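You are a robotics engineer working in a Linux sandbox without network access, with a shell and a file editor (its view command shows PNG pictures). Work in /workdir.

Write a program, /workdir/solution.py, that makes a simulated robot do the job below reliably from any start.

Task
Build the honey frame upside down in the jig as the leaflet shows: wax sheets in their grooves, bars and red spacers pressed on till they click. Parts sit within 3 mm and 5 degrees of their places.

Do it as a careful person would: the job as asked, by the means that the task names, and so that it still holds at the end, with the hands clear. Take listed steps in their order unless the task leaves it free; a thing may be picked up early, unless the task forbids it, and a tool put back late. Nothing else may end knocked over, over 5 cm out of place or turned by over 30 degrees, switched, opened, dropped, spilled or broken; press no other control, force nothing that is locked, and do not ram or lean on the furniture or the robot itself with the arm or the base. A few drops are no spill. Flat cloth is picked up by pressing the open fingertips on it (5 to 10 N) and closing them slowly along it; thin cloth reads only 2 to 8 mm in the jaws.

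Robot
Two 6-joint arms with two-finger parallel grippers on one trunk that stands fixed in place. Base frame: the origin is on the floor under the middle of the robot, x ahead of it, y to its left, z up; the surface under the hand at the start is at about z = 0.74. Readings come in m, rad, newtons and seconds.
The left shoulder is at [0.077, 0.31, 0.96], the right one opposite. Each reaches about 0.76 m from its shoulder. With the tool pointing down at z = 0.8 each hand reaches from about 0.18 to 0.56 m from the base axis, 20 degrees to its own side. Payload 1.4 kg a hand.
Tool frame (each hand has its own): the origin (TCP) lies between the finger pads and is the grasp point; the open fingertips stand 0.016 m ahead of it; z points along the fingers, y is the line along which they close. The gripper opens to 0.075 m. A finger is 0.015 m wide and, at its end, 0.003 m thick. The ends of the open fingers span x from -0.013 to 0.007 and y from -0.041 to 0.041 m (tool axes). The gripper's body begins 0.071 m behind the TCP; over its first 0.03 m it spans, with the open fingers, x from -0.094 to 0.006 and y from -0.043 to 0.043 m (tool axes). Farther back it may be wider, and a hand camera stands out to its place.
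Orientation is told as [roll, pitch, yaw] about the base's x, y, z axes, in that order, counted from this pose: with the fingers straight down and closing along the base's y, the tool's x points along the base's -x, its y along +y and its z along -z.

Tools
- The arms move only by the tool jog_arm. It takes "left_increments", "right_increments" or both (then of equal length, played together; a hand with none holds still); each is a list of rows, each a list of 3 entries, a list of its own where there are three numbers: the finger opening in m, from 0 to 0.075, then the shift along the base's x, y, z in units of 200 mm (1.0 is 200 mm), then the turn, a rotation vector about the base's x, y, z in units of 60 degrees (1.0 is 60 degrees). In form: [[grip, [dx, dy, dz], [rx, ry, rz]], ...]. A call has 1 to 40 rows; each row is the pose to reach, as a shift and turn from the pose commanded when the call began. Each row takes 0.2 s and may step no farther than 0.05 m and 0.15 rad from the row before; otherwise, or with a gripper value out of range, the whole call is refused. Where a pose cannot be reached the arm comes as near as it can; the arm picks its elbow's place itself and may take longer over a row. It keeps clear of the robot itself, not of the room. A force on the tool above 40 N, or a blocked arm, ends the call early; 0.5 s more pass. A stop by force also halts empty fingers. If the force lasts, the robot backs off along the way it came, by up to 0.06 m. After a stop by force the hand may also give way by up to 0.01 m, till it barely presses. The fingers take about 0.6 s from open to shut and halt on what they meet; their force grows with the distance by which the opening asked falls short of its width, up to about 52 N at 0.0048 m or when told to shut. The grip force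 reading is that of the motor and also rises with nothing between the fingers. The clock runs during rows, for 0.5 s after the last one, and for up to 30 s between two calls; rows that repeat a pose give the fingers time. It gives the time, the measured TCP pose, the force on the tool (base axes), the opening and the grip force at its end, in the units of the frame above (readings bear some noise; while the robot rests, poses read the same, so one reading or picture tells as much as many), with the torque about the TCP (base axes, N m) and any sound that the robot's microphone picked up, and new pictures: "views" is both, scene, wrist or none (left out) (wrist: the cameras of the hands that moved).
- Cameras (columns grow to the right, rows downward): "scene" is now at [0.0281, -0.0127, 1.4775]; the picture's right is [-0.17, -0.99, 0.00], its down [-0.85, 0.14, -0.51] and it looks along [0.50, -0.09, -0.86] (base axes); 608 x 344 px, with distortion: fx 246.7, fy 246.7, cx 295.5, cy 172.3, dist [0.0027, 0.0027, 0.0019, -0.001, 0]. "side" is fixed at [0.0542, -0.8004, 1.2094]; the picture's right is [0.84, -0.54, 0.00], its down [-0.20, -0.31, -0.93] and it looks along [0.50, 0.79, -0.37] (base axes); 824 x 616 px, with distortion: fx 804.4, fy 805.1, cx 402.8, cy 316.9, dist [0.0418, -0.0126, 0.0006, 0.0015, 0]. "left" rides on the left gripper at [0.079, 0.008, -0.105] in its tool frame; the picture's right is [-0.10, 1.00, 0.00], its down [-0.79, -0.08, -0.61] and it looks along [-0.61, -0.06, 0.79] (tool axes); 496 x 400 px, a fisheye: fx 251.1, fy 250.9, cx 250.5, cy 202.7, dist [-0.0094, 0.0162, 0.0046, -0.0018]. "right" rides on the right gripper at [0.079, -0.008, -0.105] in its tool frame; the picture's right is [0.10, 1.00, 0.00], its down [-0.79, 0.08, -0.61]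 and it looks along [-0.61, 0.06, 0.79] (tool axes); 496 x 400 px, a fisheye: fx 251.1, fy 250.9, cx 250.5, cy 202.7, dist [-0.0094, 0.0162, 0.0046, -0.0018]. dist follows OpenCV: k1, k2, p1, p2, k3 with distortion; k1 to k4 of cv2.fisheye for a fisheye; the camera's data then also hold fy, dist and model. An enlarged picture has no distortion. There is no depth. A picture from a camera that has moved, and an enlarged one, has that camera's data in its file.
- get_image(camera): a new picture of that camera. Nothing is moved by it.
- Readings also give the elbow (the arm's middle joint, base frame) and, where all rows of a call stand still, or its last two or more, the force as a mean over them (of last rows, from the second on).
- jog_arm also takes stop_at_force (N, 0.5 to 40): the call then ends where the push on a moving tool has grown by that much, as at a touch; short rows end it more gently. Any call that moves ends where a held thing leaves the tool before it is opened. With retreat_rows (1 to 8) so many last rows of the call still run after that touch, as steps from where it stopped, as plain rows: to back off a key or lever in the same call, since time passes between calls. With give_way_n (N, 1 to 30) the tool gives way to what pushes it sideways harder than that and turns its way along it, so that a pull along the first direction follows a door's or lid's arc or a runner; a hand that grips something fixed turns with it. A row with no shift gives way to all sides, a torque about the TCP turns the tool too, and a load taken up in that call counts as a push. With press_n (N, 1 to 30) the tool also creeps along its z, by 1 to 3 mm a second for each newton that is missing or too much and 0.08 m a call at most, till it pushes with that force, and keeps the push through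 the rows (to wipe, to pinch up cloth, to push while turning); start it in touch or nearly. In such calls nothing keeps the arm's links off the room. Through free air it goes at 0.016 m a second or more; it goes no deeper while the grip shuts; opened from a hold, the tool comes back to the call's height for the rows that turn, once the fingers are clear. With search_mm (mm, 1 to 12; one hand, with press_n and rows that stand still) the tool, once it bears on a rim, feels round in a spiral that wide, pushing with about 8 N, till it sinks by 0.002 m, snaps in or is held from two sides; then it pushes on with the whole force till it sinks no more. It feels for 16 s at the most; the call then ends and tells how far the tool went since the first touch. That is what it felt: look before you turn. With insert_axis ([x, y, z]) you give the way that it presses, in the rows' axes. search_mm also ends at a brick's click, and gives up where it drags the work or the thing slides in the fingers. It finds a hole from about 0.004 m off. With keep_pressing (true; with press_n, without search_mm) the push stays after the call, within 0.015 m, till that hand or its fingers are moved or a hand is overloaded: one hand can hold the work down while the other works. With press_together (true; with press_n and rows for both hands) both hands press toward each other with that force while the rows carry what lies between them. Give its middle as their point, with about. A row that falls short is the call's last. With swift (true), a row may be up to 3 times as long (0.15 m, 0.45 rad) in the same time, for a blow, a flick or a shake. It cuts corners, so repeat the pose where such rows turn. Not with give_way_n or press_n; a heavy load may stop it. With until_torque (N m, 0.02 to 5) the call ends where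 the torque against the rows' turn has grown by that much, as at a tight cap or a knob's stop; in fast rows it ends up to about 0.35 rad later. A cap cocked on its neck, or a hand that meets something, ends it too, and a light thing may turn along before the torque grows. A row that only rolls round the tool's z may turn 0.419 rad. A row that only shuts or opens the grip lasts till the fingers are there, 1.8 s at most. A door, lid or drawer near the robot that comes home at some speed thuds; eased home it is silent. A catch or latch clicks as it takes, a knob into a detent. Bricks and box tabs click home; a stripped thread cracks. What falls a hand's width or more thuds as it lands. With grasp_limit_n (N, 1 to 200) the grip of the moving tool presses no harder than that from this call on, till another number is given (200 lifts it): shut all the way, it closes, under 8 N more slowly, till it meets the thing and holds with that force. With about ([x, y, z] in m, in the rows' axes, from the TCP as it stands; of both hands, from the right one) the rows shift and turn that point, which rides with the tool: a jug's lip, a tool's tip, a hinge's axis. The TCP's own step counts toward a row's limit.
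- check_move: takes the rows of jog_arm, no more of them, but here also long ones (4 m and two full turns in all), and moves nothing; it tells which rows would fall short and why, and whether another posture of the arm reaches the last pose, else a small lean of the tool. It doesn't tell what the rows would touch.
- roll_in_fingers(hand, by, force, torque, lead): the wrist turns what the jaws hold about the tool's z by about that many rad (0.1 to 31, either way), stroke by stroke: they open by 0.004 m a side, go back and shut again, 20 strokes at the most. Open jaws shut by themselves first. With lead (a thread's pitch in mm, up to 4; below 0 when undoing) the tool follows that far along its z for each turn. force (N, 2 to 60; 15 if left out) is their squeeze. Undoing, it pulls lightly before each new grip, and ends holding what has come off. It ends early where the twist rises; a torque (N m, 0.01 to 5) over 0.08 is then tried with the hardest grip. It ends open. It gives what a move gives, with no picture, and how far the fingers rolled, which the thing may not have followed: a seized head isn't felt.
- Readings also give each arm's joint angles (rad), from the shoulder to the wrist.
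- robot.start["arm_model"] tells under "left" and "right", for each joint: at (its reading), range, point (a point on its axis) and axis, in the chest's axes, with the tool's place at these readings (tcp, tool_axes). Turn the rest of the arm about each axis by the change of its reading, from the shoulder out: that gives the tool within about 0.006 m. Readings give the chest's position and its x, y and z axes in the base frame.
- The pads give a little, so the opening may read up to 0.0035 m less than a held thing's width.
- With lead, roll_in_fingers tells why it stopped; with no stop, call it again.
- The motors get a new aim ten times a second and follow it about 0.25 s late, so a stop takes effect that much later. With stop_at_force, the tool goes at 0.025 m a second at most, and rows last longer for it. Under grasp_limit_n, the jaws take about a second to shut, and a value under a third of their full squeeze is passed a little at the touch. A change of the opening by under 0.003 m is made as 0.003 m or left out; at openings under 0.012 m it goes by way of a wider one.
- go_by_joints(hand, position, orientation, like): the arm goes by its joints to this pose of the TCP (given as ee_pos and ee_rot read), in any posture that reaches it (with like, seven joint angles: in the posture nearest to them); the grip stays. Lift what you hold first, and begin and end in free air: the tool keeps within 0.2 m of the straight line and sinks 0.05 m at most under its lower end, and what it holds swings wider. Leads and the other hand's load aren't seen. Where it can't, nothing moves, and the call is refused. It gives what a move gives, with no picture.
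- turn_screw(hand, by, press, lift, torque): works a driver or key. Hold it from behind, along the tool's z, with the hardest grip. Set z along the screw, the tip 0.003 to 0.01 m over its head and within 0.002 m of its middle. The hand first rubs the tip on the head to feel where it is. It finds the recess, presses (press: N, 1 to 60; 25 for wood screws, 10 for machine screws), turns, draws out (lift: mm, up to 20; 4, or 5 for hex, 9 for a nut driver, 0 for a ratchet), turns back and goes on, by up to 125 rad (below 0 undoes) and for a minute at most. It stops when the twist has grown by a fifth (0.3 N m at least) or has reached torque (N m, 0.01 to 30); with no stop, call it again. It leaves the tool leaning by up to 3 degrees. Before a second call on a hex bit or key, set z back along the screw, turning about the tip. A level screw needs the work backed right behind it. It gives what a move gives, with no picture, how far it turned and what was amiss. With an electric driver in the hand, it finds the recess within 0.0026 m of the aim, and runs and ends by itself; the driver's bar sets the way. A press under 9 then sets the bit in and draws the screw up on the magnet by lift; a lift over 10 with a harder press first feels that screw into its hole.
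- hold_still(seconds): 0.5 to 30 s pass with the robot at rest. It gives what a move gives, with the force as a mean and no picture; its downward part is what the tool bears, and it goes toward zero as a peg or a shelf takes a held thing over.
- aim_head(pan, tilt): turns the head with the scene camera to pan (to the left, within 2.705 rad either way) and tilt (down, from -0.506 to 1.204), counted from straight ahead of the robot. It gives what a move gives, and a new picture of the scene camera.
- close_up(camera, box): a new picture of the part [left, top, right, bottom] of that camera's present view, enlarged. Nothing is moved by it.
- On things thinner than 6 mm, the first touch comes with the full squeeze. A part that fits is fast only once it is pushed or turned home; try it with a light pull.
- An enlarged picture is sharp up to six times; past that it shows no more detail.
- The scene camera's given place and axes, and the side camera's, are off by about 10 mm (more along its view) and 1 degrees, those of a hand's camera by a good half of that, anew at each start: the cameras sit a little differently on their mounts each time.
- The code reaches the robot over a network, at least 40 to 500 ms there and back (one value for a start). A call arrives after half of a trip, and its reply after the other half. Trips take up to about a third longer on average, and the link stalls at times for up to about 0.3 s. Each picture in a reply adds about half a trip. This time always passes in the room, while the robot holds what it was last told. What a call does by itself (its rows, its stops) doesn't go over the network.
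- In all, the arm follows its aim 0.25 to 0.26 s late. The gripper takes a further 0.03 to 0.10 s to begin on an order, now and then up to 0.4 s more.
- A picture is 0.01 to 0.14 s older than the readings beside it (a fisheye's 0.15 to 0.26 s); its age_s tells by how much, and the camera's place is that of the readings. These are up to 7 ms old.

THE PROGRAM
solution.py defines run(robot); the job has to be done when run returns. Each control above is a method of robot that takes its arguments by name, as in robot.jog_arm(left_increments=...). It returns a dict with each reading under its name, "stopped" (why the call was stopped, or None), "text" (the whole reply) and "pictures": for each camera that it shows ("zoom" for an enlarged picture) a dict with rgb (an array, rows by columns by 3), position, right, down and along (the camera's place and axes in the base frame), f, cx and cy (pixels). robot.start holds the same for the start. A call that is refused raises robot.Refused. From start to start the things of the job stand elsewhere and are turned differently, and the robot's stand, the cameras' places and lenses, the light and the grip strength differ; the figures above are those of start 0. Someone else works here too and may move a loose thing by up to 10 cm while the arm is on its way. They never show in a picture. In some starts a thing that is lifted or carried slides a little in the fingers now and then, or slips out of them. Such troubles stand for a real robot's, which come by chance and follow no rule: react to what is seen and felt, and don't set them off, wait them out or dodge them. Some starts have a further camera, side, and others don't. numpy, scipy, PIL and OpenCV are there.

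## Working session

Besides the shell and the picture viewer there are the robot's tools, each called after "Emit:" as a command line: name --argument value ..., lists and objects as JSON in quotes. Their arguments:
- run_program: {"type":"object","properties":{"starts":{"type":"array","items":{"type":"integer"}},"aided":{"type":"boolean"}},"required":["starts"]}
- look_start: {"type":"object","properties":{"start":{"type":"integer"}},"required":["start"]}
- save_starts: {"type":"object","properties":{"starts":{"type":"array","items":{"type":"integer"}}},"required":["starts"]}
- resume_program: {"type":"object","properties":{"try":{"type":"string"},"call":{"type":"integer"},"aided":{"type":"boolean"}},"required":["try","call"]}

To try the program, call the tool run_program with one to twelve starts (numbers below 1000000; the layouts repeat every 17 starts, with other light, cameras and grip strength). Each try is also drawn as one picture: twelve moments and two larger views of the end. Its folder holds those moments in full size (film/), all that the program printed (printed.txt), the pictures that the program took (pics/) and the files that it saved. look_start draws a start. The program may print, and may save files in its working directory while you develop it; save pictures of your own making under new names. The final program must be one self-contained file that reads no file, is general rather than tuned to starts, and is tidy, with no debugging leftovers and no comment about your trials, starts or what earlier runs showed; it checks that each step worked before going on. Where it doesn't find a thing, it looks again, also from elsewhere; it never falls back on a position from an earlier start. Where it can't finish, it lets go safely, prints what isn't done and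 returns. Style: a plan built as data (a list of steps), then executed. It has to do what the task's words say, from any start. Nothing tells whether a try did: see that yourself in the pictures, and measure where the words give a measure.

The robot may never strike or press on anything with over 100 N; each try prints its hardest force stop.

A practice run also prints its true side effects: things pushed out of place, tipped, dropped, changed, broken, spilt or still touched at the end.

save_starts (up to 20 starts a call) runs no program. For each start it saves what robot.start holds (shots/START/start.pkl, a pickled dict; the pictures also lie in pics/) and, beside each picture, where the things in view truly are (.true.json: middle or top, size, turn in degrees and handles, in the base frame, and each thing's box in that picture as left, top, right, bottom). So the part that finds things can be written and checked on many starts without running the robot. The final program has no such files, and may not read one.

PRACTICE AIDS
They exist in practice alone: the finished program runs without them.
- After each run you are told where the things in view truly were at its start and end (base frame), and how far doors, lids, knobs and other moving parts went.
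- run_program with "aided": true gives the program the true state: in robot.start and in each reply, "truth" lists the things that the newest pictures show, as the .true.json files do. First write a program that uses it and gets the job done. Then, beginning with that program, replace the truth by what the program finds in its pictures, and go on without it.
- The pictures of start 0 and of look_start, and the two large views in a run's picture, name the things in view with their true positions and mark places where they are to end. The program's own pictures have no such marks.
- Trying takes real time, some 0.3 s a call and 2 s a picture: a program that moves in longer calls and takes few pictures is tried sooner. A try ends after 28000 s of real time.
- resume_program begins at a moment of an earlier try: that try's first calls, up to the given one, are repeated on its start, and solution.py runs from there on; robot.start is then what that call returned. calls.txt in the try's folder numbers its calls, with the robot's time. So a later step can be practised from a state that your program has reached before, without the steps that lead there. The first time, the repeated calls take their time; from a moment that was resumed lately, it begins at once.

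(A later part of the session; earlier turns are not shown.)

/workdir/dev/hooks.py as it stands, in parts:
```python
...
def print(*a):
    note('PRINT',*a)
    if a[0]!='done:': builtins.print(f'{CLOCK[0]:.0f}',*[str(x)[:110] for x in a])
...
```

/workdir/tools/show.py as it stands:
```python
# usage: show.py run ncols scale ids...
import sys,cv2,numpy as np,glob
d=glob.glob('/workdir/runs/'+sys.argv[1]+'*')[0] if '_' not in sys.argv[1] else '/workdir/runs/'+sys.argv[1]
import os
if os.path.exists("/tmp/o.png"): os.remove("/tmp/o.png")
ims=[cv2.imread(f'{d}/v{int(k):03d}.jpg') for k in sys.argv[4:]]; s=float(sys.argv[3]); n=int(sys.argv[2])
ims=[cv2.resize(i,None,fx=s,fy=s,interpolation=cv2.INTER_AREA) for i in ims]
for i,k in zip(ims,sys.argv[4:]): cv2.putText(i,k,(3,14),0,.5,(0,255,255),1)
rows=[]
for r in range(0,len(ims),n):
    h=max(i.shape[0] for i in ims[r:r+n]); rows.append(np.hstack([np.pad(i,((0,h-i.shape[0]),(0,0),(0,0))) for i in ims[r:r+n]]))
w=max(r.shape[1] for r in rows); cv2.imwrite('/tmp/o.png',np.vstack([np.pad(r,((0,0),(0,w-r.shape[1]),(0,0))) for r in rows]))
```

```bash
cd /workdir; for s in 0 1 3 5 6 9 10 11; do echo $s $(stat -c '%y' runs/021_start$s/v001.jpg runs/021_start$s/log.txt | cut -c12-19) $(tail -1 runs/021_start$s/log.txt); done; awk '$1>45 && $1<400' runs/021_start0/log.txt | grep -v 'travel\|route' | cut -c1-165 | head -120
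```

```text
0 12:45:54 13:02:55 1234.4 END cpu 33
1 12:45:22 13:01:46 917.4 END cpu 25
3 12:45:53 12:59:05 765.6 END cpu 85
5 12:45:55 13:06:21 1436.5 END cpu 71
6 12:45:20 12:48:21 214.3 END cpu 16
9 12:45:24 13:03:32 1226.6 END cpu 98
10 12:45:47 12:51:02 315.4 END cpu 16
11 12:45:20 12:52:32 457.2 END cpu 16
  48.9 v006 r:0.84/218 d11.0 | top bar 0.90 0.99/38 [183. -176.6 0.4 -0. -0.3 -2.8] mv1.9 | bottom bar 0.70 0.77/39 [141.1 0.3 10.1 -0.4 -0.3 -0.5] mv0.5 t0.1
  54.7 v007 r:0.88/141 d1.9 | top bar 0.87 0.97/34 [181.6 -178.6 0.5 -0. -0.4 -2.9] mv2.5 | bottom bar 0.82 0.95/25 [141. 0.1 9.8 -0.3 -0.4 -0.6] mv0.3 t0.1
  61.5 ##### top bar SEAT [0. 0. 20. 0. 0. 0.] r0.74@[0,-25,13] w22 t27 k18 t0.2
  69.9 v008 r:0.97/43 d1.9 s:0.93/156 d3.5 | top bar 0.89 0.92/124 [182.9 -177.9 0.7 0. -0.4 -2.9] mv1.5 t0.2
  74.7   steady r [-1. 0.2 0.1 -0.1 0.1 -0. ] miss1.0 w43.5 F[-4.6 0.3 0.3] 5s
  77.0   slide r [-0.1 0.5 3.3 -0.1 0.1 0.1] miss1.1 w43.5 F[0.7 0.3 3.2]
  88.8   steady r [0.7 -0.2 3.6 -0.1 -0.3 0.1] miss1.3 w43.5 F[2.4 0.4 1.4] 12s
  90.7   jaws r 0 w21.8 F[1.8 -0.1 2.3] 35.7
  90.7 == grasp done  TRUE [184. -177. 10.] yaw 88.0 tilt 11 est [182.9 -177.9 8.7]
  93.4     part [172.4 -178.7 7.8 -0.3 1.9 -2.8]  w21.4 F[-1. 0.2 -2.5]
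  93.4 v009 r:0.98/15 d1.6 s:0.90/154 d1.3 | top bar 0.75 0.77/136 [176.1 -178.9 9.1 -0.3 -12.2 -2.2] mv2.1 t0.1
  93.4 == lift done  TRUE [174. -178. 16.] yaw 88.0 tilt 11 est [174.4 -178.8 16.9]
  97.4    >> stopped in row 9 (right hand): the held thing left the tool; the commanded pose is now the measured one
  97.4 PRINT setback: the right arm was stopped: stopped in row 9 (right hand): the held thing left the tool; the commanded pose is now the measured one
 104.5 v010 s:0.83/83 d1.8 | side bar 0.61 0.66/74 [75. 285.1 6. -0. -0.1 -0.2] mv0.1 t0.1
 104.5 v011 s:0.85/70 d0.9 | side bar 0.67 0.71/75 [75.6 335.2 6. -0. -0.2 -0.1] mv0.6 t0.1
 104.5 v012 s:0.84/67 d0.6 | side bar 0.70 0.74/72 [75.1 385.2 6. -0. -0.1 -0.1] mv0.2 t0.1
 104.5 v013 s:0.86/96 d0.6 | wax sheet 0.74 0.80/48 [-14.4 -355.6 5.9 0.1 -0.4 0.3] mv0.9 t0.0
 104.5 v014 s:0.84/100 d0.5 | wax sheet 0.61 0.72/47 [45.5 -356.4 6. -0.  0.4 -0.1] mv1.5 t0.0
 104.5 v015 s:0.93/185 d0.6 | bottom bar 0.36 0.39/52 [140.7 0.6 8.7 -0.7 -0.2 -0.4] mv1.2 t0.1
 104.5 v016 s:0.78/192 d0.5 | spacer 0.81 0.89/41 [72.8 139.4 0. 0. 0. 65.8] mv0.9 t0.1
 104.5 v017 s:0.85/99 d0.6 | spacer 0.75 0.86/41 [2.7 341.9 0. 0. 0. -31.5] mv0.6 t0.1
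 104.5 find top bar [197.6 -125.8 0.5 -0.2 0.2 -6.2] TRUE [197. -125. 8.] yaw 83.0 tilt 180 est [197.6 -125.7 8.5]
 104.5 ##### top bar SEAT [0. 0. 20. 0. 0. 0.] r0.80@[0,-25,14] w22 t43 k18 t0.2
 118.0 v018 r:0.87/67 d0.4 s:0.95/158 d0.2 | top bar 0.54 0.61/133 [196.8 -124.6 0.5 -0.2 0.1 -6.8] mv1.4 t0.1
 122.7   steady r [-1.8 -0.2 -1.7 -0. 0.3 0. ] miss1.9 w44.5 F[2.2 -0.2 -0.8] 5s
 124.8   slide r [0.3 0.1 3. 0.1 0.2 0.1] miss0.9 w44.5 F[3. -0.8 3.3]
 137.2   steady r [1.1 -0.1 3.2 0.1 -0.3 0. ] miss1.5 w44.5 F[-3. -0.5 2.3] 12s
 139.3   jaws r 0 w23.1 F[-1.9 -0.2 1. ] 35.5
 139.3 == grasp done  TRUE [200. -125. 8.] yaw 84.0 tilt 180 est [196.8 -124.6 8.5]
 142.1     part [188.7 -125.4 11.7 -0.5 2.1 -6.8]  w23.1 F[-0.4 0.1 -2.4]
 142.1 v019 r:0.88/47 d0.6 s:0.97/157 d0.1 | top bar 0.43 0.46/118 [194.2 -125.5 12.9 0.2 -10.7 -6.2] mv1.0 t0.2
 142.1 == lift done  TRUE [192. -125. 18.] yaw 84.0 tilt 179 est [192.7 -125.5 20.7]
 157.9 v020 l:0.75/162 d2.1 r:0.71/56 d0.4 s:0.82/77 d0.8 | top bar 0.44 0.49/218 [-2.7 -4.5 44.7 -0.3 -1.7 -0.1] mv5.1 t0.3
 170.4   steady r [-2.4 -0.9 -1. -0.1 0.4 -0.1] miss3.0 w21.1 F[-0.1 0. -0.8] 12s
 170.4 v021 l:0.76/122 d1.7 r:0.77/61 d1.1 s:0.69/77 d0.2 | top bar 0.26 0.47/209 [-2.3 0.5 35.2 0. -0. -0.2] mv1.8 t0.2
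 175.4   steady r [0.5 0. -0.3 -0. 0. 0.3] miss1.6 w21.1 F[0.7 0.1 -1.2] 5s
 177.9     part [-0.1 -1.8 23.7 0. 0.1 -0.2] [-0. -0. -0.] w21.1 F[-2.4 -0.9 -0.5]
 180.2     part [-0.3 0.3 21. 0.1 -0.1 0.1] [-0. -0. -0.] w21.1 F[0.7 -0.6 1.5]
 180.2 == put done  TRUE [0. 0. 28.] yaw 90.0 tilt 179 est [-0.3 0.3 29. ]
 181.7   jaws r 35 w35.0 F[-1.6 -1. 0.9] 0.1
 184.1   slide r [2.4 -0.3 -1.8 0.3 -0.5 -0.1] miss2.5 w35.0 F[-0.6 -0.2 -2.4]
 184.1 == let_go done  TRUE [0. 0. 28.] yaw 90.0 tilt 180 est [-0.3 0.3 29. ]
 184.1 v022 l:0.85/131 d0.6 r:0.70/100 d2.3 s:0.85/94 d0.2 | top bar 0.36 0.54/261 [0.4 -1.4 20.4 -0.1 -0.3 0.1] mv1.6 t0.3
 184.1 PRINT done: lay the top bar in the jig, groove up
 184.1 ##### side bar SEAT [0. -173.8 20.  0.  0.  0. ] l0.38@[0,0,80] w9 t70 k0 t0.0
 189.2 v023 l:0.91/59 d3.4 s:0.71/37 d1.2 | side bar 0.74 0.81/43 [75.1 284.9 5.8 -0.1 -0. -0.3] mv0.3 t0.2
 193.8   steady l [2.4 1.2 0.3 0.1 -0.3 -0.2] miss2.7 w30.9 F[0.5 0.5 1.1] 5s
 196.3   slide l [1.2 1.1 -0. 0.2 -0.2 0.2] miss1.7 w30.9 F[-2.9 -0.2 1.9]
 200.0   steady l [0.8 0.6 -0.4 0.5 -0. -0.2] miss1.1 w30.9 F[0.3 -0.2 0.6] 4s
 202.1   jaws l 0 w8.5 F[0.3 0.1 -0.1] 37.1
 202.1 == grasp done  TRUE [75. 286. 76.] yaw -91.0 tilt 0 est [75.1 285. 75.8]
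 205.5     part [76.3 285. 43.9 -0. 0.2 -0.2]  w8.5 F[-0.3 -0. -3.3]
 205.5 v024 l:0.92/42 d1.5 s:0.79/31 d0.5 | side bar 0.53 0.69/14 [75.9 284.9 44.4 -0.1 0.3 -1.4] mv0.7 t0.1
 205.5 == lift done  TRUE [76. 286. 114.] yaw -91.0 tilt 0 est [76.3 285. 114.4]
 229.9 v025 r:0.72/146 d1.8 l:0.65/73 d3.1 s:0.43/25 d0.1 | side bar 0.60 0.69/79 [2.7 -173.7 57.2 -4.1 0.1 -0.3] mv5.0 t0.3
 239.5   steady l [0.2 -0.6 -2.9 0.2 0. -0. ] miss1.0 w8.5 F[-0.2 -1.9 -0.5] 10s
 239.5 v026 r:0.78/173 d0.7 l:0.77/122 d3.2 s:0.49/31 d0.2 | side bar 0.55 0.59/81 [-1.9 -178.8 37.4 -3.5 -0.2 -0.3] mv2.8 t0.3
 249.1   steady l [-0.2 0.2 -0.8 0.1 0.2 -0.2] miss0.7 w8.5 F[1.3 -2.7 0.5] 10s
 251.3     part [-0.8 -176. 35.6 -3.8 0.1 0.2]  w8.5 F[-1.4 3.1 0.6]
 254.0     part [-1.2 -164.4 24.7 -2.1 0.7 0.3] [-0. 0.7 -1. ] w8.5 F[2.1 -4.3 1.3]
 257.1     part [1.7 -175.3 23.8 0. -0.7 0.2] [-0. -0. -0.] w8.5 F[-1.2 3.5 0.2]
 259.4     part [-0.5 -176. 23.9 -0.5 -0.3 0.3] [-0. -0. -1.2] w8.5 F[2.1 -2.8 0.4]
 261.8     part [1.5 -175.1 22.9 -0.2 -0.6 0.1] [-0. -0. -2.4] w8.5 F[1.3 -5.2 4.6]
 261.8 == put done  TRUE [0. -175. 94.] yaw -90.0 tilt 0 est [0.8 -174.8 92.9]
 263.7     part [0.6 -175.3 21.3 -0.1 -0.4 -0.2] [-0. -0. -7.] w8.5 F[2.3 -5.3 6.7] lag 0.061 0.17
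 266.0     part [-1.7 -175.2 18.4 0.2 -0.1 -0.2] [-0. -0. -13.] w8.5 F[1.1 -3.3 12.7] lag 0.110 0.31
 269.1    >> stopped in row 9 (left hand): the arm was blocked; the commanded pose is now the measured one
 271.4     part [1.3 -175.6 23.5 -0.1 -0.1 -0.4]  w8.5 F[-1.9 3.7 1.7]
 271.4 == press done clicks 0 TRUE [1. -175. 94.] yaw -90.0 tilt 1 est [1.2 -175.5 93.5]
 272.9   jaws l 22 w22.4 F[-0.1 -0.7 1.3] 0.1
 275.4   slide l [-2.6 -0.9 -13. 0.9 1.4 -1.3] miss4.8 w22.4 F[3.5 -6.8 -1.8]
 275.4 == let_go done  TRUE [0. -175. 94.] yaw -90.0 tilt 1 est [1.2 -175.5 93.5]
 275.4 ### press side bar [0. 0. 0.] r0.01@[0,0,80] w22 t15 k0
 296.3 v027 r:0.83/89 d4.2 s:0.66/160 d1.2 | side bar 0.55 0.65/143 [-0.4 -175.4 21.4 0.2 1.1 -0.1] mv2.2 t0.2
 300.9   steady r [0.1 -2. -2.3 -0. 1.1 0.2] miss2.2 w43.9 F[-2.2 -0.3 -0.9] 5s
 304.9   slide r [-2.3 -0.2 -2.3 -0. 0.9 0.1] miss2.4 w43.9 F[1.3 1.1 1.1]
 308.6   steady r [0.2 -1. -0.4 0.1 0.5 -0. ] miss1.0 w43.9 F[-1.8 -0.4 -0.7] 4s
 310.7   jaws r 0 w21.1 F[-0.8 -0.1 -0.1] 36.5
 310.7 == grasp done  TRUE [1. -175. 94.] yaw -90.0 tilt 2 est [1. -175.7 91.4]
 312.6     part [-0.7 -174.8 20.8 0.2 1.1 0. ] [-0. -0. -7.] w21.1 F[3.6 0.4 6.7] lag 0.021 0.05
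 314.6     part [-2. -175.4 19.8 0.1 1.5 -0.1] [-0. -0. -13.] w21.1 F[-3.3 -1.5 10.8] lag 0.037 0.09
 316.5     part [-2. -175.1 19.5 0.1 1.5 -0. ] [-0. -0. -17.] w21.1 F[1.1 0.3 15.9] lag 0.047 0.12
 318.4     part [-2.5 -176.4 18.9 0.1 1.5 -0.2] [-0. -0. -21.] w21.1 F[-0.9 0.4 19.6] lag 0.058 0.15
 320.3     part [-3.2 -175.6 18.4 0.  1.7 -0. ] [-0. -0. -25.] w21.1 F[-1.3 -1.6 22.9] lag 0.070 0.18
 322.5     part [-6. -176.5 16.7 -0.1 2.2 0. ] [-0. -0. -29.] w21.1 F[-0.7 -0.3 26.2] lag 0.078 0.20
 325.8     part [-1.1 -174.9 21.3 0.2 1.2 0. ]  w21.1 F[2.4 0.5 -0.8]
 325.8 == press done clicks 0 TRUE [1. -175. 94.] yaw -90.0 tilt 1 est [0.4 -175.1 91.3]
 327.3   jaws r 35 w35.4 F[3.2 0.7 -0.5] 0.1
 331.2   slide r [-1.9 0.1 -4.8 -0.2 0.2 0.3] miss2.4 w35.4 F[-4.8 -1.8 -1.6]
 331.2 == let_go done  TRUE [0. -175. 94.] yaw -90.0 tilt 0 est [0.4 -175.1 91.3]
 331.2 ### press side bar [0. 0. 0.] r0.01@[0,0,126] w22 t10 k1
 340.9 v028 r:0.71/101 d2.4 s:0.67/161 d0.9 | side bar 0.37 0.50/125 [-1.2 -174.7 22.  0.2 1.  0.1] mv0.7 t0.2
 345.5   steady r [-0.8 -1.1 -2. -0.2 0.2 -0.2] miss1.5 w44.2 F[1.3 0.1 -0.1] 5s
 348.0   slide r [-2. -0.8 -0.2 -0.1 -0.3 0.1] miss2.1 w44.2 F[0.4 -0.5 1.6]
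 351.8   steady r [-0.3 0. 0.3 -0.1 -0.1 -0. ] miss0.3 w44.2 F[1.6 0.5 0.5] 4s
 353.7   jaws r 0 w21.4 F[-2.2 -0.4 -0.4] 36.2
 353.7 == grasp done  TRUE [0. -175. 94.] yaw -90.0 tilt 0 est [0.1 -174.9 91.9]
 355.6     part [-1.6 -175.2 21.5 0.2 1.1 0. ] [-0. -0. -7.] w21.4 F[3.3 0.8 8.2] lag 0.021 0.06
 357.6     part [-2.3 -174.6 21.  0.2 1.2 0.2] [-0. -0. -13.] w21.4 F[4.6 1.1 14.5] lag 0.038 0.11
 359.3     part [-2.5 -175.6 20.3 0.2 1.2 0.1] [-0. -0. -17.] w21.4 F[2. 1.4 17.3] lag 0.048 0.14
 361.2     part [-3.5 -174.7 19.7 0.1 1.5 0.2] [-0. -0. -21.] w21.4 F[1.1 0.4 20.8] lag 0.060 0.17
 363.1     part [-6.4 -175.3 17.8 -0.  1.9 0.3] [-0. -0. -25.] w21.4 F[1.9 0.7 23.1] lag 0.067 0.19
 365.4     part [-6.2 -176.7 17.4 -0.1 1.8 0.2] [-0. -0. -29.] w21.4 F[1.8 1.6 26.1] lag 0.077 0.22
 368.8     part [-1.2 -174.6 22.2 0.2 0.9 0.2]  w21.4 F[-3.6 -1. -2. ]
 368.8 == press done clicks 0 TRUE [0. -175. 94.] yaw -90.0 tilt 0 est [-0.1 -174.8 92.2]
 370.3   jaws r 35 w35.4 F[-3.4 -0.8 -1.3] 0.0
 372.8   slide r [0.7 0.5 -3.9 0. 0.2 0. ] miss1.5 w35.4 F[-2.4 -0.6 -1.9]
 372.8 == let_go done  TRUE [1. -175. 94.] yaw -90.0 tilt 0 est [-0.1 -174.8 92.2]
 372.8 PRINT setback: the side bar does not click
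 379.3 v029 s:0.70/160 d0.5 | side bar 0.61 0.70/88 [-1.7 -174.6 22.4 0.3 1.7 0. ] mv0.6 t0.1
 379.3 v030 s:0.84/73 d0.8 | side bar 0.65 0.68/75 [75.4 335. 6. -0. -0.2 -0.1] mv0.3 t0.1
 379.3 v031 s:0.85/70 d0.6 | side bar 0.70 0.74/73 [75.1 385. 6. -0. -0.1 -0.2] mv0.2 t0.1
 379.3 v032 s:0.80/83 d0.3 | wax sheet 0.74 0.80/48 [-14.1 -355.5 5.8 0.1 -0.6 0.3] mv0.4 t0.1
 379.3 v033 s:0.81/88 d0.2 | wax sheet 0.60 0.71/47 [45.1 -356.2 6. -0.1 0.5 -0.1] mv0.4 t0.1
 379.3 v034 s:0.86/175 d0.7 | bottom bar 0.36 0.39/52 [140.9 0.4 8.5 -0.6 -0.1 -0.4] mv0.3 t0.1
 379.3 v035 s:0.74/172 d1.5 | spacer 0.80 0.88/41 [72.7 139.5 0. 0. 0. 65.9] mv0.1 t0.1
 379.3 v036 s:0.85/98 d0.6 | spacer 0.77 0.87/41 [2.8 341.8 0. 0. 0. -31.6] mv0.2 t0.1
 379.3 ### press side bar [0. 0. 0.] r0.01@[0,0,80] w22 t15 k0
 390.4 v037 r:0.91/94 d0.0 s:0.66/160 d0.0 | side bar NOT 0.16 0.41/110 [0. -173.8 20.  0.  0.  0. ] mv0.0 t0.2
```

```bash
cd /workdir; awk '$1>100 && $1<350' runs/021_start1/log.txt | grep -v 'route' | cut -c1-175 | head -60
```

```text
 100.2   steady r [-0.1 -0.9 -2.4 -0.2 0.4 0.1] miss1.4 w21.6 F[-2.3 -1.5 -0.9] 4s
 102.6     part [-0.6 0.5 24.2 -0. -0.2 179.8] [-0. -0. -0.] w21.6 F[1.5 2. -0.6]
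 104.9     part [-0.3 1. 21.8 0.3 0.1 -180. ] [-0. -0. -0.] w21.6 F[4. 2.5 -0.7]
 106.9     part [-0.5 -0.2 20.9 0.1 -0.1 179.9] [-0. -0. -0.] w21.6 F[-0.1 0.2 -0.8]
 106.9 == put done  TRUE [0. 0. 28.] yaw 90.0 tilt 0 est [-0.5 -0.2 28.9]
 108.5   jaws r 36 w35.6 F[-1.4 -0.4 0.3] 0.0
 110.9   slide r [1.4 0.4 0.2 0. -0.1 -0. ] miss1.5 w35.6 F[0.9 0.6 -1.4]
 110.9 == let_go done  TRUE [0. 0. 28.] yaw 90.0 tilt 0 est [-0.5 -0.2 28.9]
 110.9 v012 r:0.65/128 d0.9 s:0.89/79 d0.2 | top bar 0.75 0.78/118 [0.2 -0.1 20.7 0.5 -0. -179.9] mv0.7 t0.2
 110.9 PRINT done: lay the top bar in the jig, groove up
 110.9 ##### side bar SEAT [0. -173.8 20.  0.  0.  0. ] l0.46@[0,0,115] w22 t60 k0 t0.0
 119.8   travel l 2 [0.02 0.91 -0.61 -0.26 -1.02 -1.73] [4. -20. 19. -17. 14. 0.] w43.7 F[-7.2 -1.3 -0.5]
 119.8 v013 l:0.43/57 d0.0 s:0.78/74 d0.0 | side bar NOT 0.19 0.41/56 [75. 285. 6. 0. 0. 0.] mv0.0 t0.2
 119.8 v014 l:0.52/51 d0.0 s:0.78/73 d0.0 | side bar NOT 0.14 0.34/72 [75. 285. 6. 0. 0. 0.] mv0.0 t0.2
 119.8 PRINT setback: the side bar is not seen where it should be
 128.8   travel l 2 [0.59 -0.04 0.22 -0.18 -0. 0.01] [-4. 11. -7. -2. -8. -9.] w43.7 F[1.1 0.9 0.4]
 136.6   travel r 1 [-0.59 -0.04 0.22 -0.18 -0. -0.01] [11. 8. -16. 6. -7. -2.] w35.6 F[2.8 -2.1 1. ]
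 136.6 v015 s:0.80/74 d1.3 | side bar 0.66 0.70/79 [75.3 285.1 6. -0. 0. -0.2] mv0.3 t0.1
 136.6 v016 s:0.80/68 d0.4 | side bar 0.65 0.70/77 [75.2 335.1 6. -0. 0. -0.1] mv0.2 t0.1
 136.6 v017 s:0.82/56 d0.4 | side bar 0.65 0.70/76 [75.3 385.2 6. -0. 0. -0.2] mv0.3 t0.1
 136.6 v018 s:0.84/87 d0.3 | wax sheet 0.67 0.72/50 [-14.7 -355.4 5.9 0.1 -0.2 0.3] mv0.5 t0.1
 136.6 v019 s:0.79/88 d0.6 | wax sheet 0.57 0.68/47 [45.1 -356.4 6. -0.1 0.5 -0. ] mv1.4 t0.1
 136.6 v020 s:0.84/201 d1.3 | bottom bar 0.90 1.00/35 [188.1 -27.5 -0.2 -0.3 -0.5 -13.5] mv5.1 t0.1
 136.6 v021 s:0.00/0 d0.1 | spacer 0.89 0.98/36 [-168.7 163.6 0.  0.  0. 19.5] mv0.2 t0.0
 136.6 v022 s:0.81/56 d0.7 | spacer 0.64 0.72/33 [154.9 355.3 0. 0. 0. 5.1] mv1.7 t0.1
 136.6 ##### side bar SEAT [0. -173.8 20.  0.  0.  0. ] l0.47@[0,0,115] w22 t60 k0 t0.0
 147.4   travel l 2 [0.02 0.91 -0.62 -0.25 -1.02 -1.74] [6. -14. 4. -16. 15. 8.] w43.7 F[-8.8 -2.2 -0.9]
 147.4 v023 l:0.49/55 d0.0 s:0.69/74 d0.0 | side bar NOT 0.19 0.40/65 [75.3 285.1 6. -0. 0. -0.2] mv0.0 t0.2
 147.4 v024 l:0.58/51 d5.9 s:0.69/74 d0.6 | side bar 0.43 0.57/50 [74.1 284.6 6.1 -0. 0.1 -0.4] mv1.3 t0.2
 152.2   steady l [0.9 -0.3 1.6 -0. -0.3 0.1] miss1.1 w43.7 F[3.2 1.3 0. ] 5s
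 155.0   slide l [-0.9 -0.3 -0.6 -0.1 0.2 0.1] miss0.9 w43.7 F[-0.6 -0.7 1.2]
 166.6   steady l [0.2 0.7 -1. 0.1 0.2 -0. ] miss0.8 w43.7 F[0.8 -0.1 0.2] 12s
 168.6   jaws l 0 w21.3 F[3. 1. -0.1] 34.6
 168.6 == grasp done  TRUE [77. 285. 76.] yaw -90.0 tilt 2 est [74.2 284.6 76.1]
 171.8     part [73. 284.6 43. -0.1 0.4 -0.4]  w21.3 F[-2.1 -0.8 -2.1]
 171.8 v025 l:0.74/29 d6.0 s:0.77/61 d0.2 | side bar 0.43 0.50/88 [74.7 284.8 41.2 0.1 0.9 -0.2] mv3.0 t0.2
 171.8 == lift done  TRUE [76. 285. 112.] yaw -90.0 tilt 2 est [75.8 284.7 111.2]
 182.3   travel l 2 [-0.85 1.01 -0.66 -1.46 -0.66 -0.4 ] [3. -19. -2. 7. -4. -9.] w21.3 F[-0.5 0.5 1.4]
 188.8   travel r 1 [-0.32 0.09 1.34 -2.36 0.57 -0.45] [4. -22. -10. 31. -22. -1.] w35.6 F[0.3 -1.4 1.7]
 188.8 v026 r:0.36/25 d2.6 l:0.07/37 d4.3 s:0.76/138 d1.3 | side bar 0.43 0.49/86 [-2.1 -169.4 62.3 -4. -0.6 -0.2] mv7.8 t0.3
 194.0   steady l [-0.3 -0.5 0.3 0.1 0.1 0.1] miss0.5 w21.3 F[-3.1 2.8 -1.1] 5s
 194.0 v027 r:0.61/67 d1.4 l:0.05/37 d1.2 s:0.82/139 d0.5 | side bar 0.42 0.51/81 [-0.3 -176. 42.5 -3.5 -0.5 0.2] mv1.3 t0.3
 197.4     part [-1.7 -177.3 35.6 -4.3 0.6 0. ]  w21.3 F[-1.6 2.5 1. ]
 200.0     part [-1.1 -176. 35.7 -4.8 0.2 -0.3] [-0. 0.7 -1. ] w21.3 F[1.2 -0.3 0.9]
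 202.9     part [1.5 -179.4 36.1 -1. -0.2 -0.4] [-0. -0. -0.] w21.3 F[1.4 -0.6 1.5]
 205.5     part [0.3 -179.1 36.4 -1.2 -0.2 -0.2] [-0. -0. -1.2] w21.3 F[5.3 -3.9 0.9]
 208.0     part [-1.8 -178.2 37.7 -0.8 0.4 -0.4] [-0. -0. -2.4] w21.3 F[4.7 -4.4 6.4]
 210.0     part [-0.6 -176.8 37.5 -3.8 0.4 0.2]  w21.3 F[6.1 -6.7 -0.5]
 210.0 v028 r:0.69/77 d0.5 l:0.05/34 d3.8 s:0.77/140 d0.5 | side bar 0.42 0.51/80 [1.3 -174.1 36.7 -1.5 0.  0.5] mv3.4 t0.3
 223.8   steady l [0.7 -1. 3.9 -0.1 -0.4 0.1] miss2.3 w21.3 F[2. -2.4 -0.6] 14s
 223.8 v029 r:0.61/56 d0.6 l:0.07/32 d3.4 s:0.82/141 d0.2 | side bar 0.41 0.50/87 [0.9 -173.5 47.4 -3.2 -0.6 -0.1] mv5.0 t0.3
 237.5   steady l [1. -1.5 1.2 -0.5 -0.5 0. ] miss3.3 w21.3 F[-2.7 3.5 -0.3] 14s
 237.5 v030 r:0.59/61 d0.6 l:0.14/35 d1.0 s:0.78/140 d0.4 | side bar 0.34 0.47/80 [1.6 -179.4 43.4 -4.3 -0.5 -0.2] mv1.0 t0.3
 251.3   steady l [0.5 -0.2 -1.2 -0.1 0.1 -0. ] miss0.6 w21.3 F[-0.6 -0.1 0. ] 14s
 253.3     part [2.8 -180.1 37.5 -4.8 -0.6 -0.3]  w21.3 F[-1.8 2.7 0. ]
 256.4     part [0.2 -174.3 36.9 -4.5 -0.4 -0.1] [-0. 0.7 -1. ] w21.3 F[-0.4 0. 0.2]
 259.3     part [2.3 -177.6 35.8 -1. -0.8 -0.3] [-0. -0. -0.] w21.3 F[-5.1 5.1 0. ]
 261.7     part [1.6 -177.2 35.2 -0.7 -0.5 -0.3] [-0. -0. -1.2] w21.3 F[-5.6 5.9 -0.2]
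 264.1     part [0.1 -178.7 34.5 -1.1 0. -0.5] [-0. -0. -2.4] w21.3 F[-3.8 4.8 3.2]
 266.2     part [1.2 -177.3 38.2 -3.7 0.3 0.1]  w21.3 F[3.3 -3.8 -0.6]
```

```bash
cd /workdir; awk '$1>112 && $1<312' runs/021_start10/log.txt | grep -v 'route\|travel\|jaws' | cut -c1-175 | head -70
```

```text
 125.7 v013 l:0.63/33 d4.4 s:0.82/74 d1.4 | side bar 0.55 0.64/41 [75.1 284.9 6.2 -0. 0.1 -0.2] mv0.3 t0.2
 129.3   slide l [-1.7 0. -2.8 0.3 0.1 -0.2] miss1.9 w44.0 F[-4.2 -1.6 1.1]
 136.9   steady l [-1.3 -0.4 -0.4 0. 0.2 -0.2] miss1.4 w44.0 F[-4.9 -1.6 0.6] 8s
 139.2 == grasp done  TRUE [74. 285. 76.] yaw -90.0 tilt 0 est [75.3 284.9 76.2]
 142.4     part [74. 285.6 40.3 0. 0.3 -0.1]  w21.3 F[0.2 -0.4 -1.7]
 142.4 v014 l:0.68/32 d0.7 s:0.78/62 d0.6 | side bar 0.61 0.64/82 [75.1 285.4 40.3 0.3 -0.6 -0.2] mv1.5 t0.2
 142.4 == lift done  TRUE [74. 285. 110.] yaw -90.0 tilt 0 est [74.3 285.1 110.3]
 160.2 v015 l:0.87/42 d3.8 s:0.79/144 d0.5 | side bar 0.82 0.86/86 [1.5 -171.5 58.5 -4.2 0.3 0.3] mv6.2 t0.2
 173.9   steady l [-1.7 1.2 -5.2 0.4 0.4 0.1] miss3.7 w21.3 F[1.1 0.4 -1. ] 14s
 173.9 v016 l:0.94/34 d1.8 s:0.77/139 d0.7 | side bar 0.74 0.82/77 [-4.5 -175. 35.3 -3.3 0.7 0. ] mv2.2 t0.2
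 178.7   steady l [0.1 -0.6 -0.6 0.1 -0.1 -0. ] miss0.5 w21.3 F[3.4 -2.5 -0.9] 5s
 178.7 v017 l:0.86/41 d0.4 s:0.78/143 d0.5 | side bar 0.85 0.90/72 [-0. -177.5 40.8 -3.9 -0.1 -0. ] mv0.5 t0.2
 181.4     part [1.4 -178.5 38.7 -4.4 -0.4 -0. ]  w21.3 F[-1.9 2. 0.4]
 184.5     part [0.6 -168.9 29. -3.5 0.4 0.4] [-0. 0.7 -1. ] w21.3 F[-0.7 -2. 0.3]
 187.3     part [6.1 -178.7 33. -1.1 -1.1 -0.1] [-0. -0. -0.] w21.3 F[0.6 -0.3 0.1]
 189.7     part [2.7 -177.7 30.2 -1.2 -0.5 -0.2] [-0. -0. -1.2] w21.3 F[8.9 -9.2 1.5]
 192.1     part [1.5 -178.7 29.1 -1.2 -0.6 -0.4] [-0. -0. -1.2] w21.3 F[-4.1 4.5 1.7]
 194.5     part [-0.6 -176.6 28.4 -0.8 -0.1 -0.3] [-0. -0. -2.4] w21.3 F[-2.6 3.4 2.5]
 196.7     part [-0.1 -174.9 36.1 -3.7 0.4 0.1]  w21.3 F[4.5 -4.9 -1.6]
 196.7 v018 l:0.92/33 d2.6 s:0.74/142 d0.6 | side bar 0.77 0.82/76 [-2.4 -180.3 35. -5.6 0.8 -0.2] mv6.0 t0.2
 205.7   steady l [0.6 0.7 0.8 0. -0. 0.1] miss1.1 w21.3 F[2.2 -2.8 0.4] 9s
 205.7 v019 l:0.91/41 d2.1 s:0.76/147 d0.5 | side bar 0.82 0.88/75 [2.5 -176. 43.1 -4.6 -0.2 0.1] mv2.1 t0.2
 218.9   steady l [0. -1.4 4.8 -0.4 -0.2 0. ] miss2.8 w21.3 F[-0.5 0.9 0. ] 13s
 221.8     part [-0.9 -175.8 31.9 -3.8 0.1 0.2]  w21.3 F[-0.5 0.2 0.5]
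 224.2     part [0.7 -169.2 27.6 -3.6 0.3 0.3] [-0. 0.7 -1. ] w21.3 F[-2. 1.1 -0.6]
 227.0     part [3.6 -178.8 30.3 -1.2 -0.9 -0.1] [-0. -0. -0.] w21.3 F[4.3 -4.7 0.7]
 229.6     part [0.7 -176.7 29.7 -0.7 -0.1 -0.1] [-0. -0. -1.2] w21.3 F[5. -5.4 3.4]
 232.0     part [-0.4 -176.9 29. -0.7 0.2 -0.2] [-0. -0. -2.4] w21.5 F[5.6 -4.8 4.5]
 234.2     part [0.3 -176.5 34.4 -3.8 0.2 -0.1]  w21.5 F[3.8 -4.3 -0.8]
 234.2 v020 l:0.92/37 d1.8 s:0.76/142 d0.5 | side bar 0.79 0.83/72 [-2.1 -178. 33.9 -3.9 0.4 -0.2] mv2.8 t0.2
 247.4   steady l [0.9 0. 5.8 -0.3 -0.4 0.1] miss2.5 w21.3 F[-8.8 10.3 -0.6] 13s
 247.4 v021 l:0.85/45 d1.9 s:0.76/146 d0.5 | side bar 0.83 0.90/66 [3.5 -178.7 48.3 -5.4 -0.4 0.3] mv2.7 t0.2
 260.6   steady l [-0.2 0.4 3.1 0. -0.1 0.1] miss1.1 w21.5 F[-2.7 3.6 1.3] 13s
 260.6 v022 l:0.89/37 d0.7 s:0.74/146 d0.4 | side bar 0.77 0.86/64 [0.6 -176.2 44.2 -4.1 -0.2 0.1] mv0.5 t0.2
 273.7   steady l [-0.8 1. -2.3 0.2 0.3 -0.1] miss2.2 w21.5 F[-1.8 1.7 -0.6] 13s
 275.7     part [1.9 -177.6 36.3 -4.2 -0.4 -0.1]  w21.5 F[-3.1 3.1 1.8]
 278.6     part [0.6 -170.7 25.8 -3.8 0.3 0.3] [-0. 0.7 -1. ] w21.5 F[1.8 -2. -1.2]
 281.4     part [2.1 -180.9 31.4 -1.6 -1.1 -0.4] [-0. -0. -0.] w21.5 F[0.3 0.6 1.9]
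 283.8     part [2.5 -177.8 31.5 -1. -0.6 -0.2] [-0. -0. -1.2] w21.5 F[2. -2.6 2.5]
 286.2     part [-1.4 -175.3 20.9 -0.4 0.4 -0.1] [-0. -0. -2.4] w21.5 F[5.7 -5.4 3.2]
 286.2 == put done  TRUE [-1. -173. 91.] yaw -90.0 tilt 0 est [-1. -174.8 90.9]
 288.2     part [-3.1 -174.2 18.1 -0.4 1.1 0. ] [-0. -0. -7.] w21.5 F[-3.9 3.3 4.8] lag 0.070 0.20
 290.9    >> stopped in row 8 (left hand): the arm was blocked; the commanded pose is now the measured one
 293.1     part [-1. -176.1 25.7 -0.5 0.1 -0.1]  w21.5 F[0.8 -0.8 -0.4]
 293.1 == press done clicks 0 TRUE [0. -173. 96.] yaw -90.0 tilt 1 est [-0.8 -175.5 95.7]
 296.7   slide l [-4.4 3.2 -12.1 2. 1.4 0.5] miss6.5 w35.5 F[6.7 -7.2 -0.3]
 296.7 == let_go done  TRUE [-4. -177. 91.] yaw -90.0 tilt 5 est [-0.8 -175.5 95.7]
 296.7 ### press side bar [0. 0. 0.] r0.03@[0,0,126] w9 t0 k0
 309.9 v023 r:0.61/166 d0.0 s:0.72/187 d0.0 | side bar NOT 0.11 0.16/147 [0. -173.8 20.  0.  0.  0. ] mv0.0 t0.2
 309.9 v024 r:0.63/160 d0.0 s:0.72/187 d0.0 | side bar NOT 0.13 0.18/143 [0. -173.8 20.  0.  0.  0. ] mv0.0 t0.2
 309.9 PRINT setback: the side bar is not seen where it should be
```

```bash
cd /workdir; python tools/show.py 021_start1 1 0.75 13 26 27; python -c "
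import cv2; print(cv2.imread('/tmp/o.png').shape)"
```

```text
(1116, 1200, 3)
```

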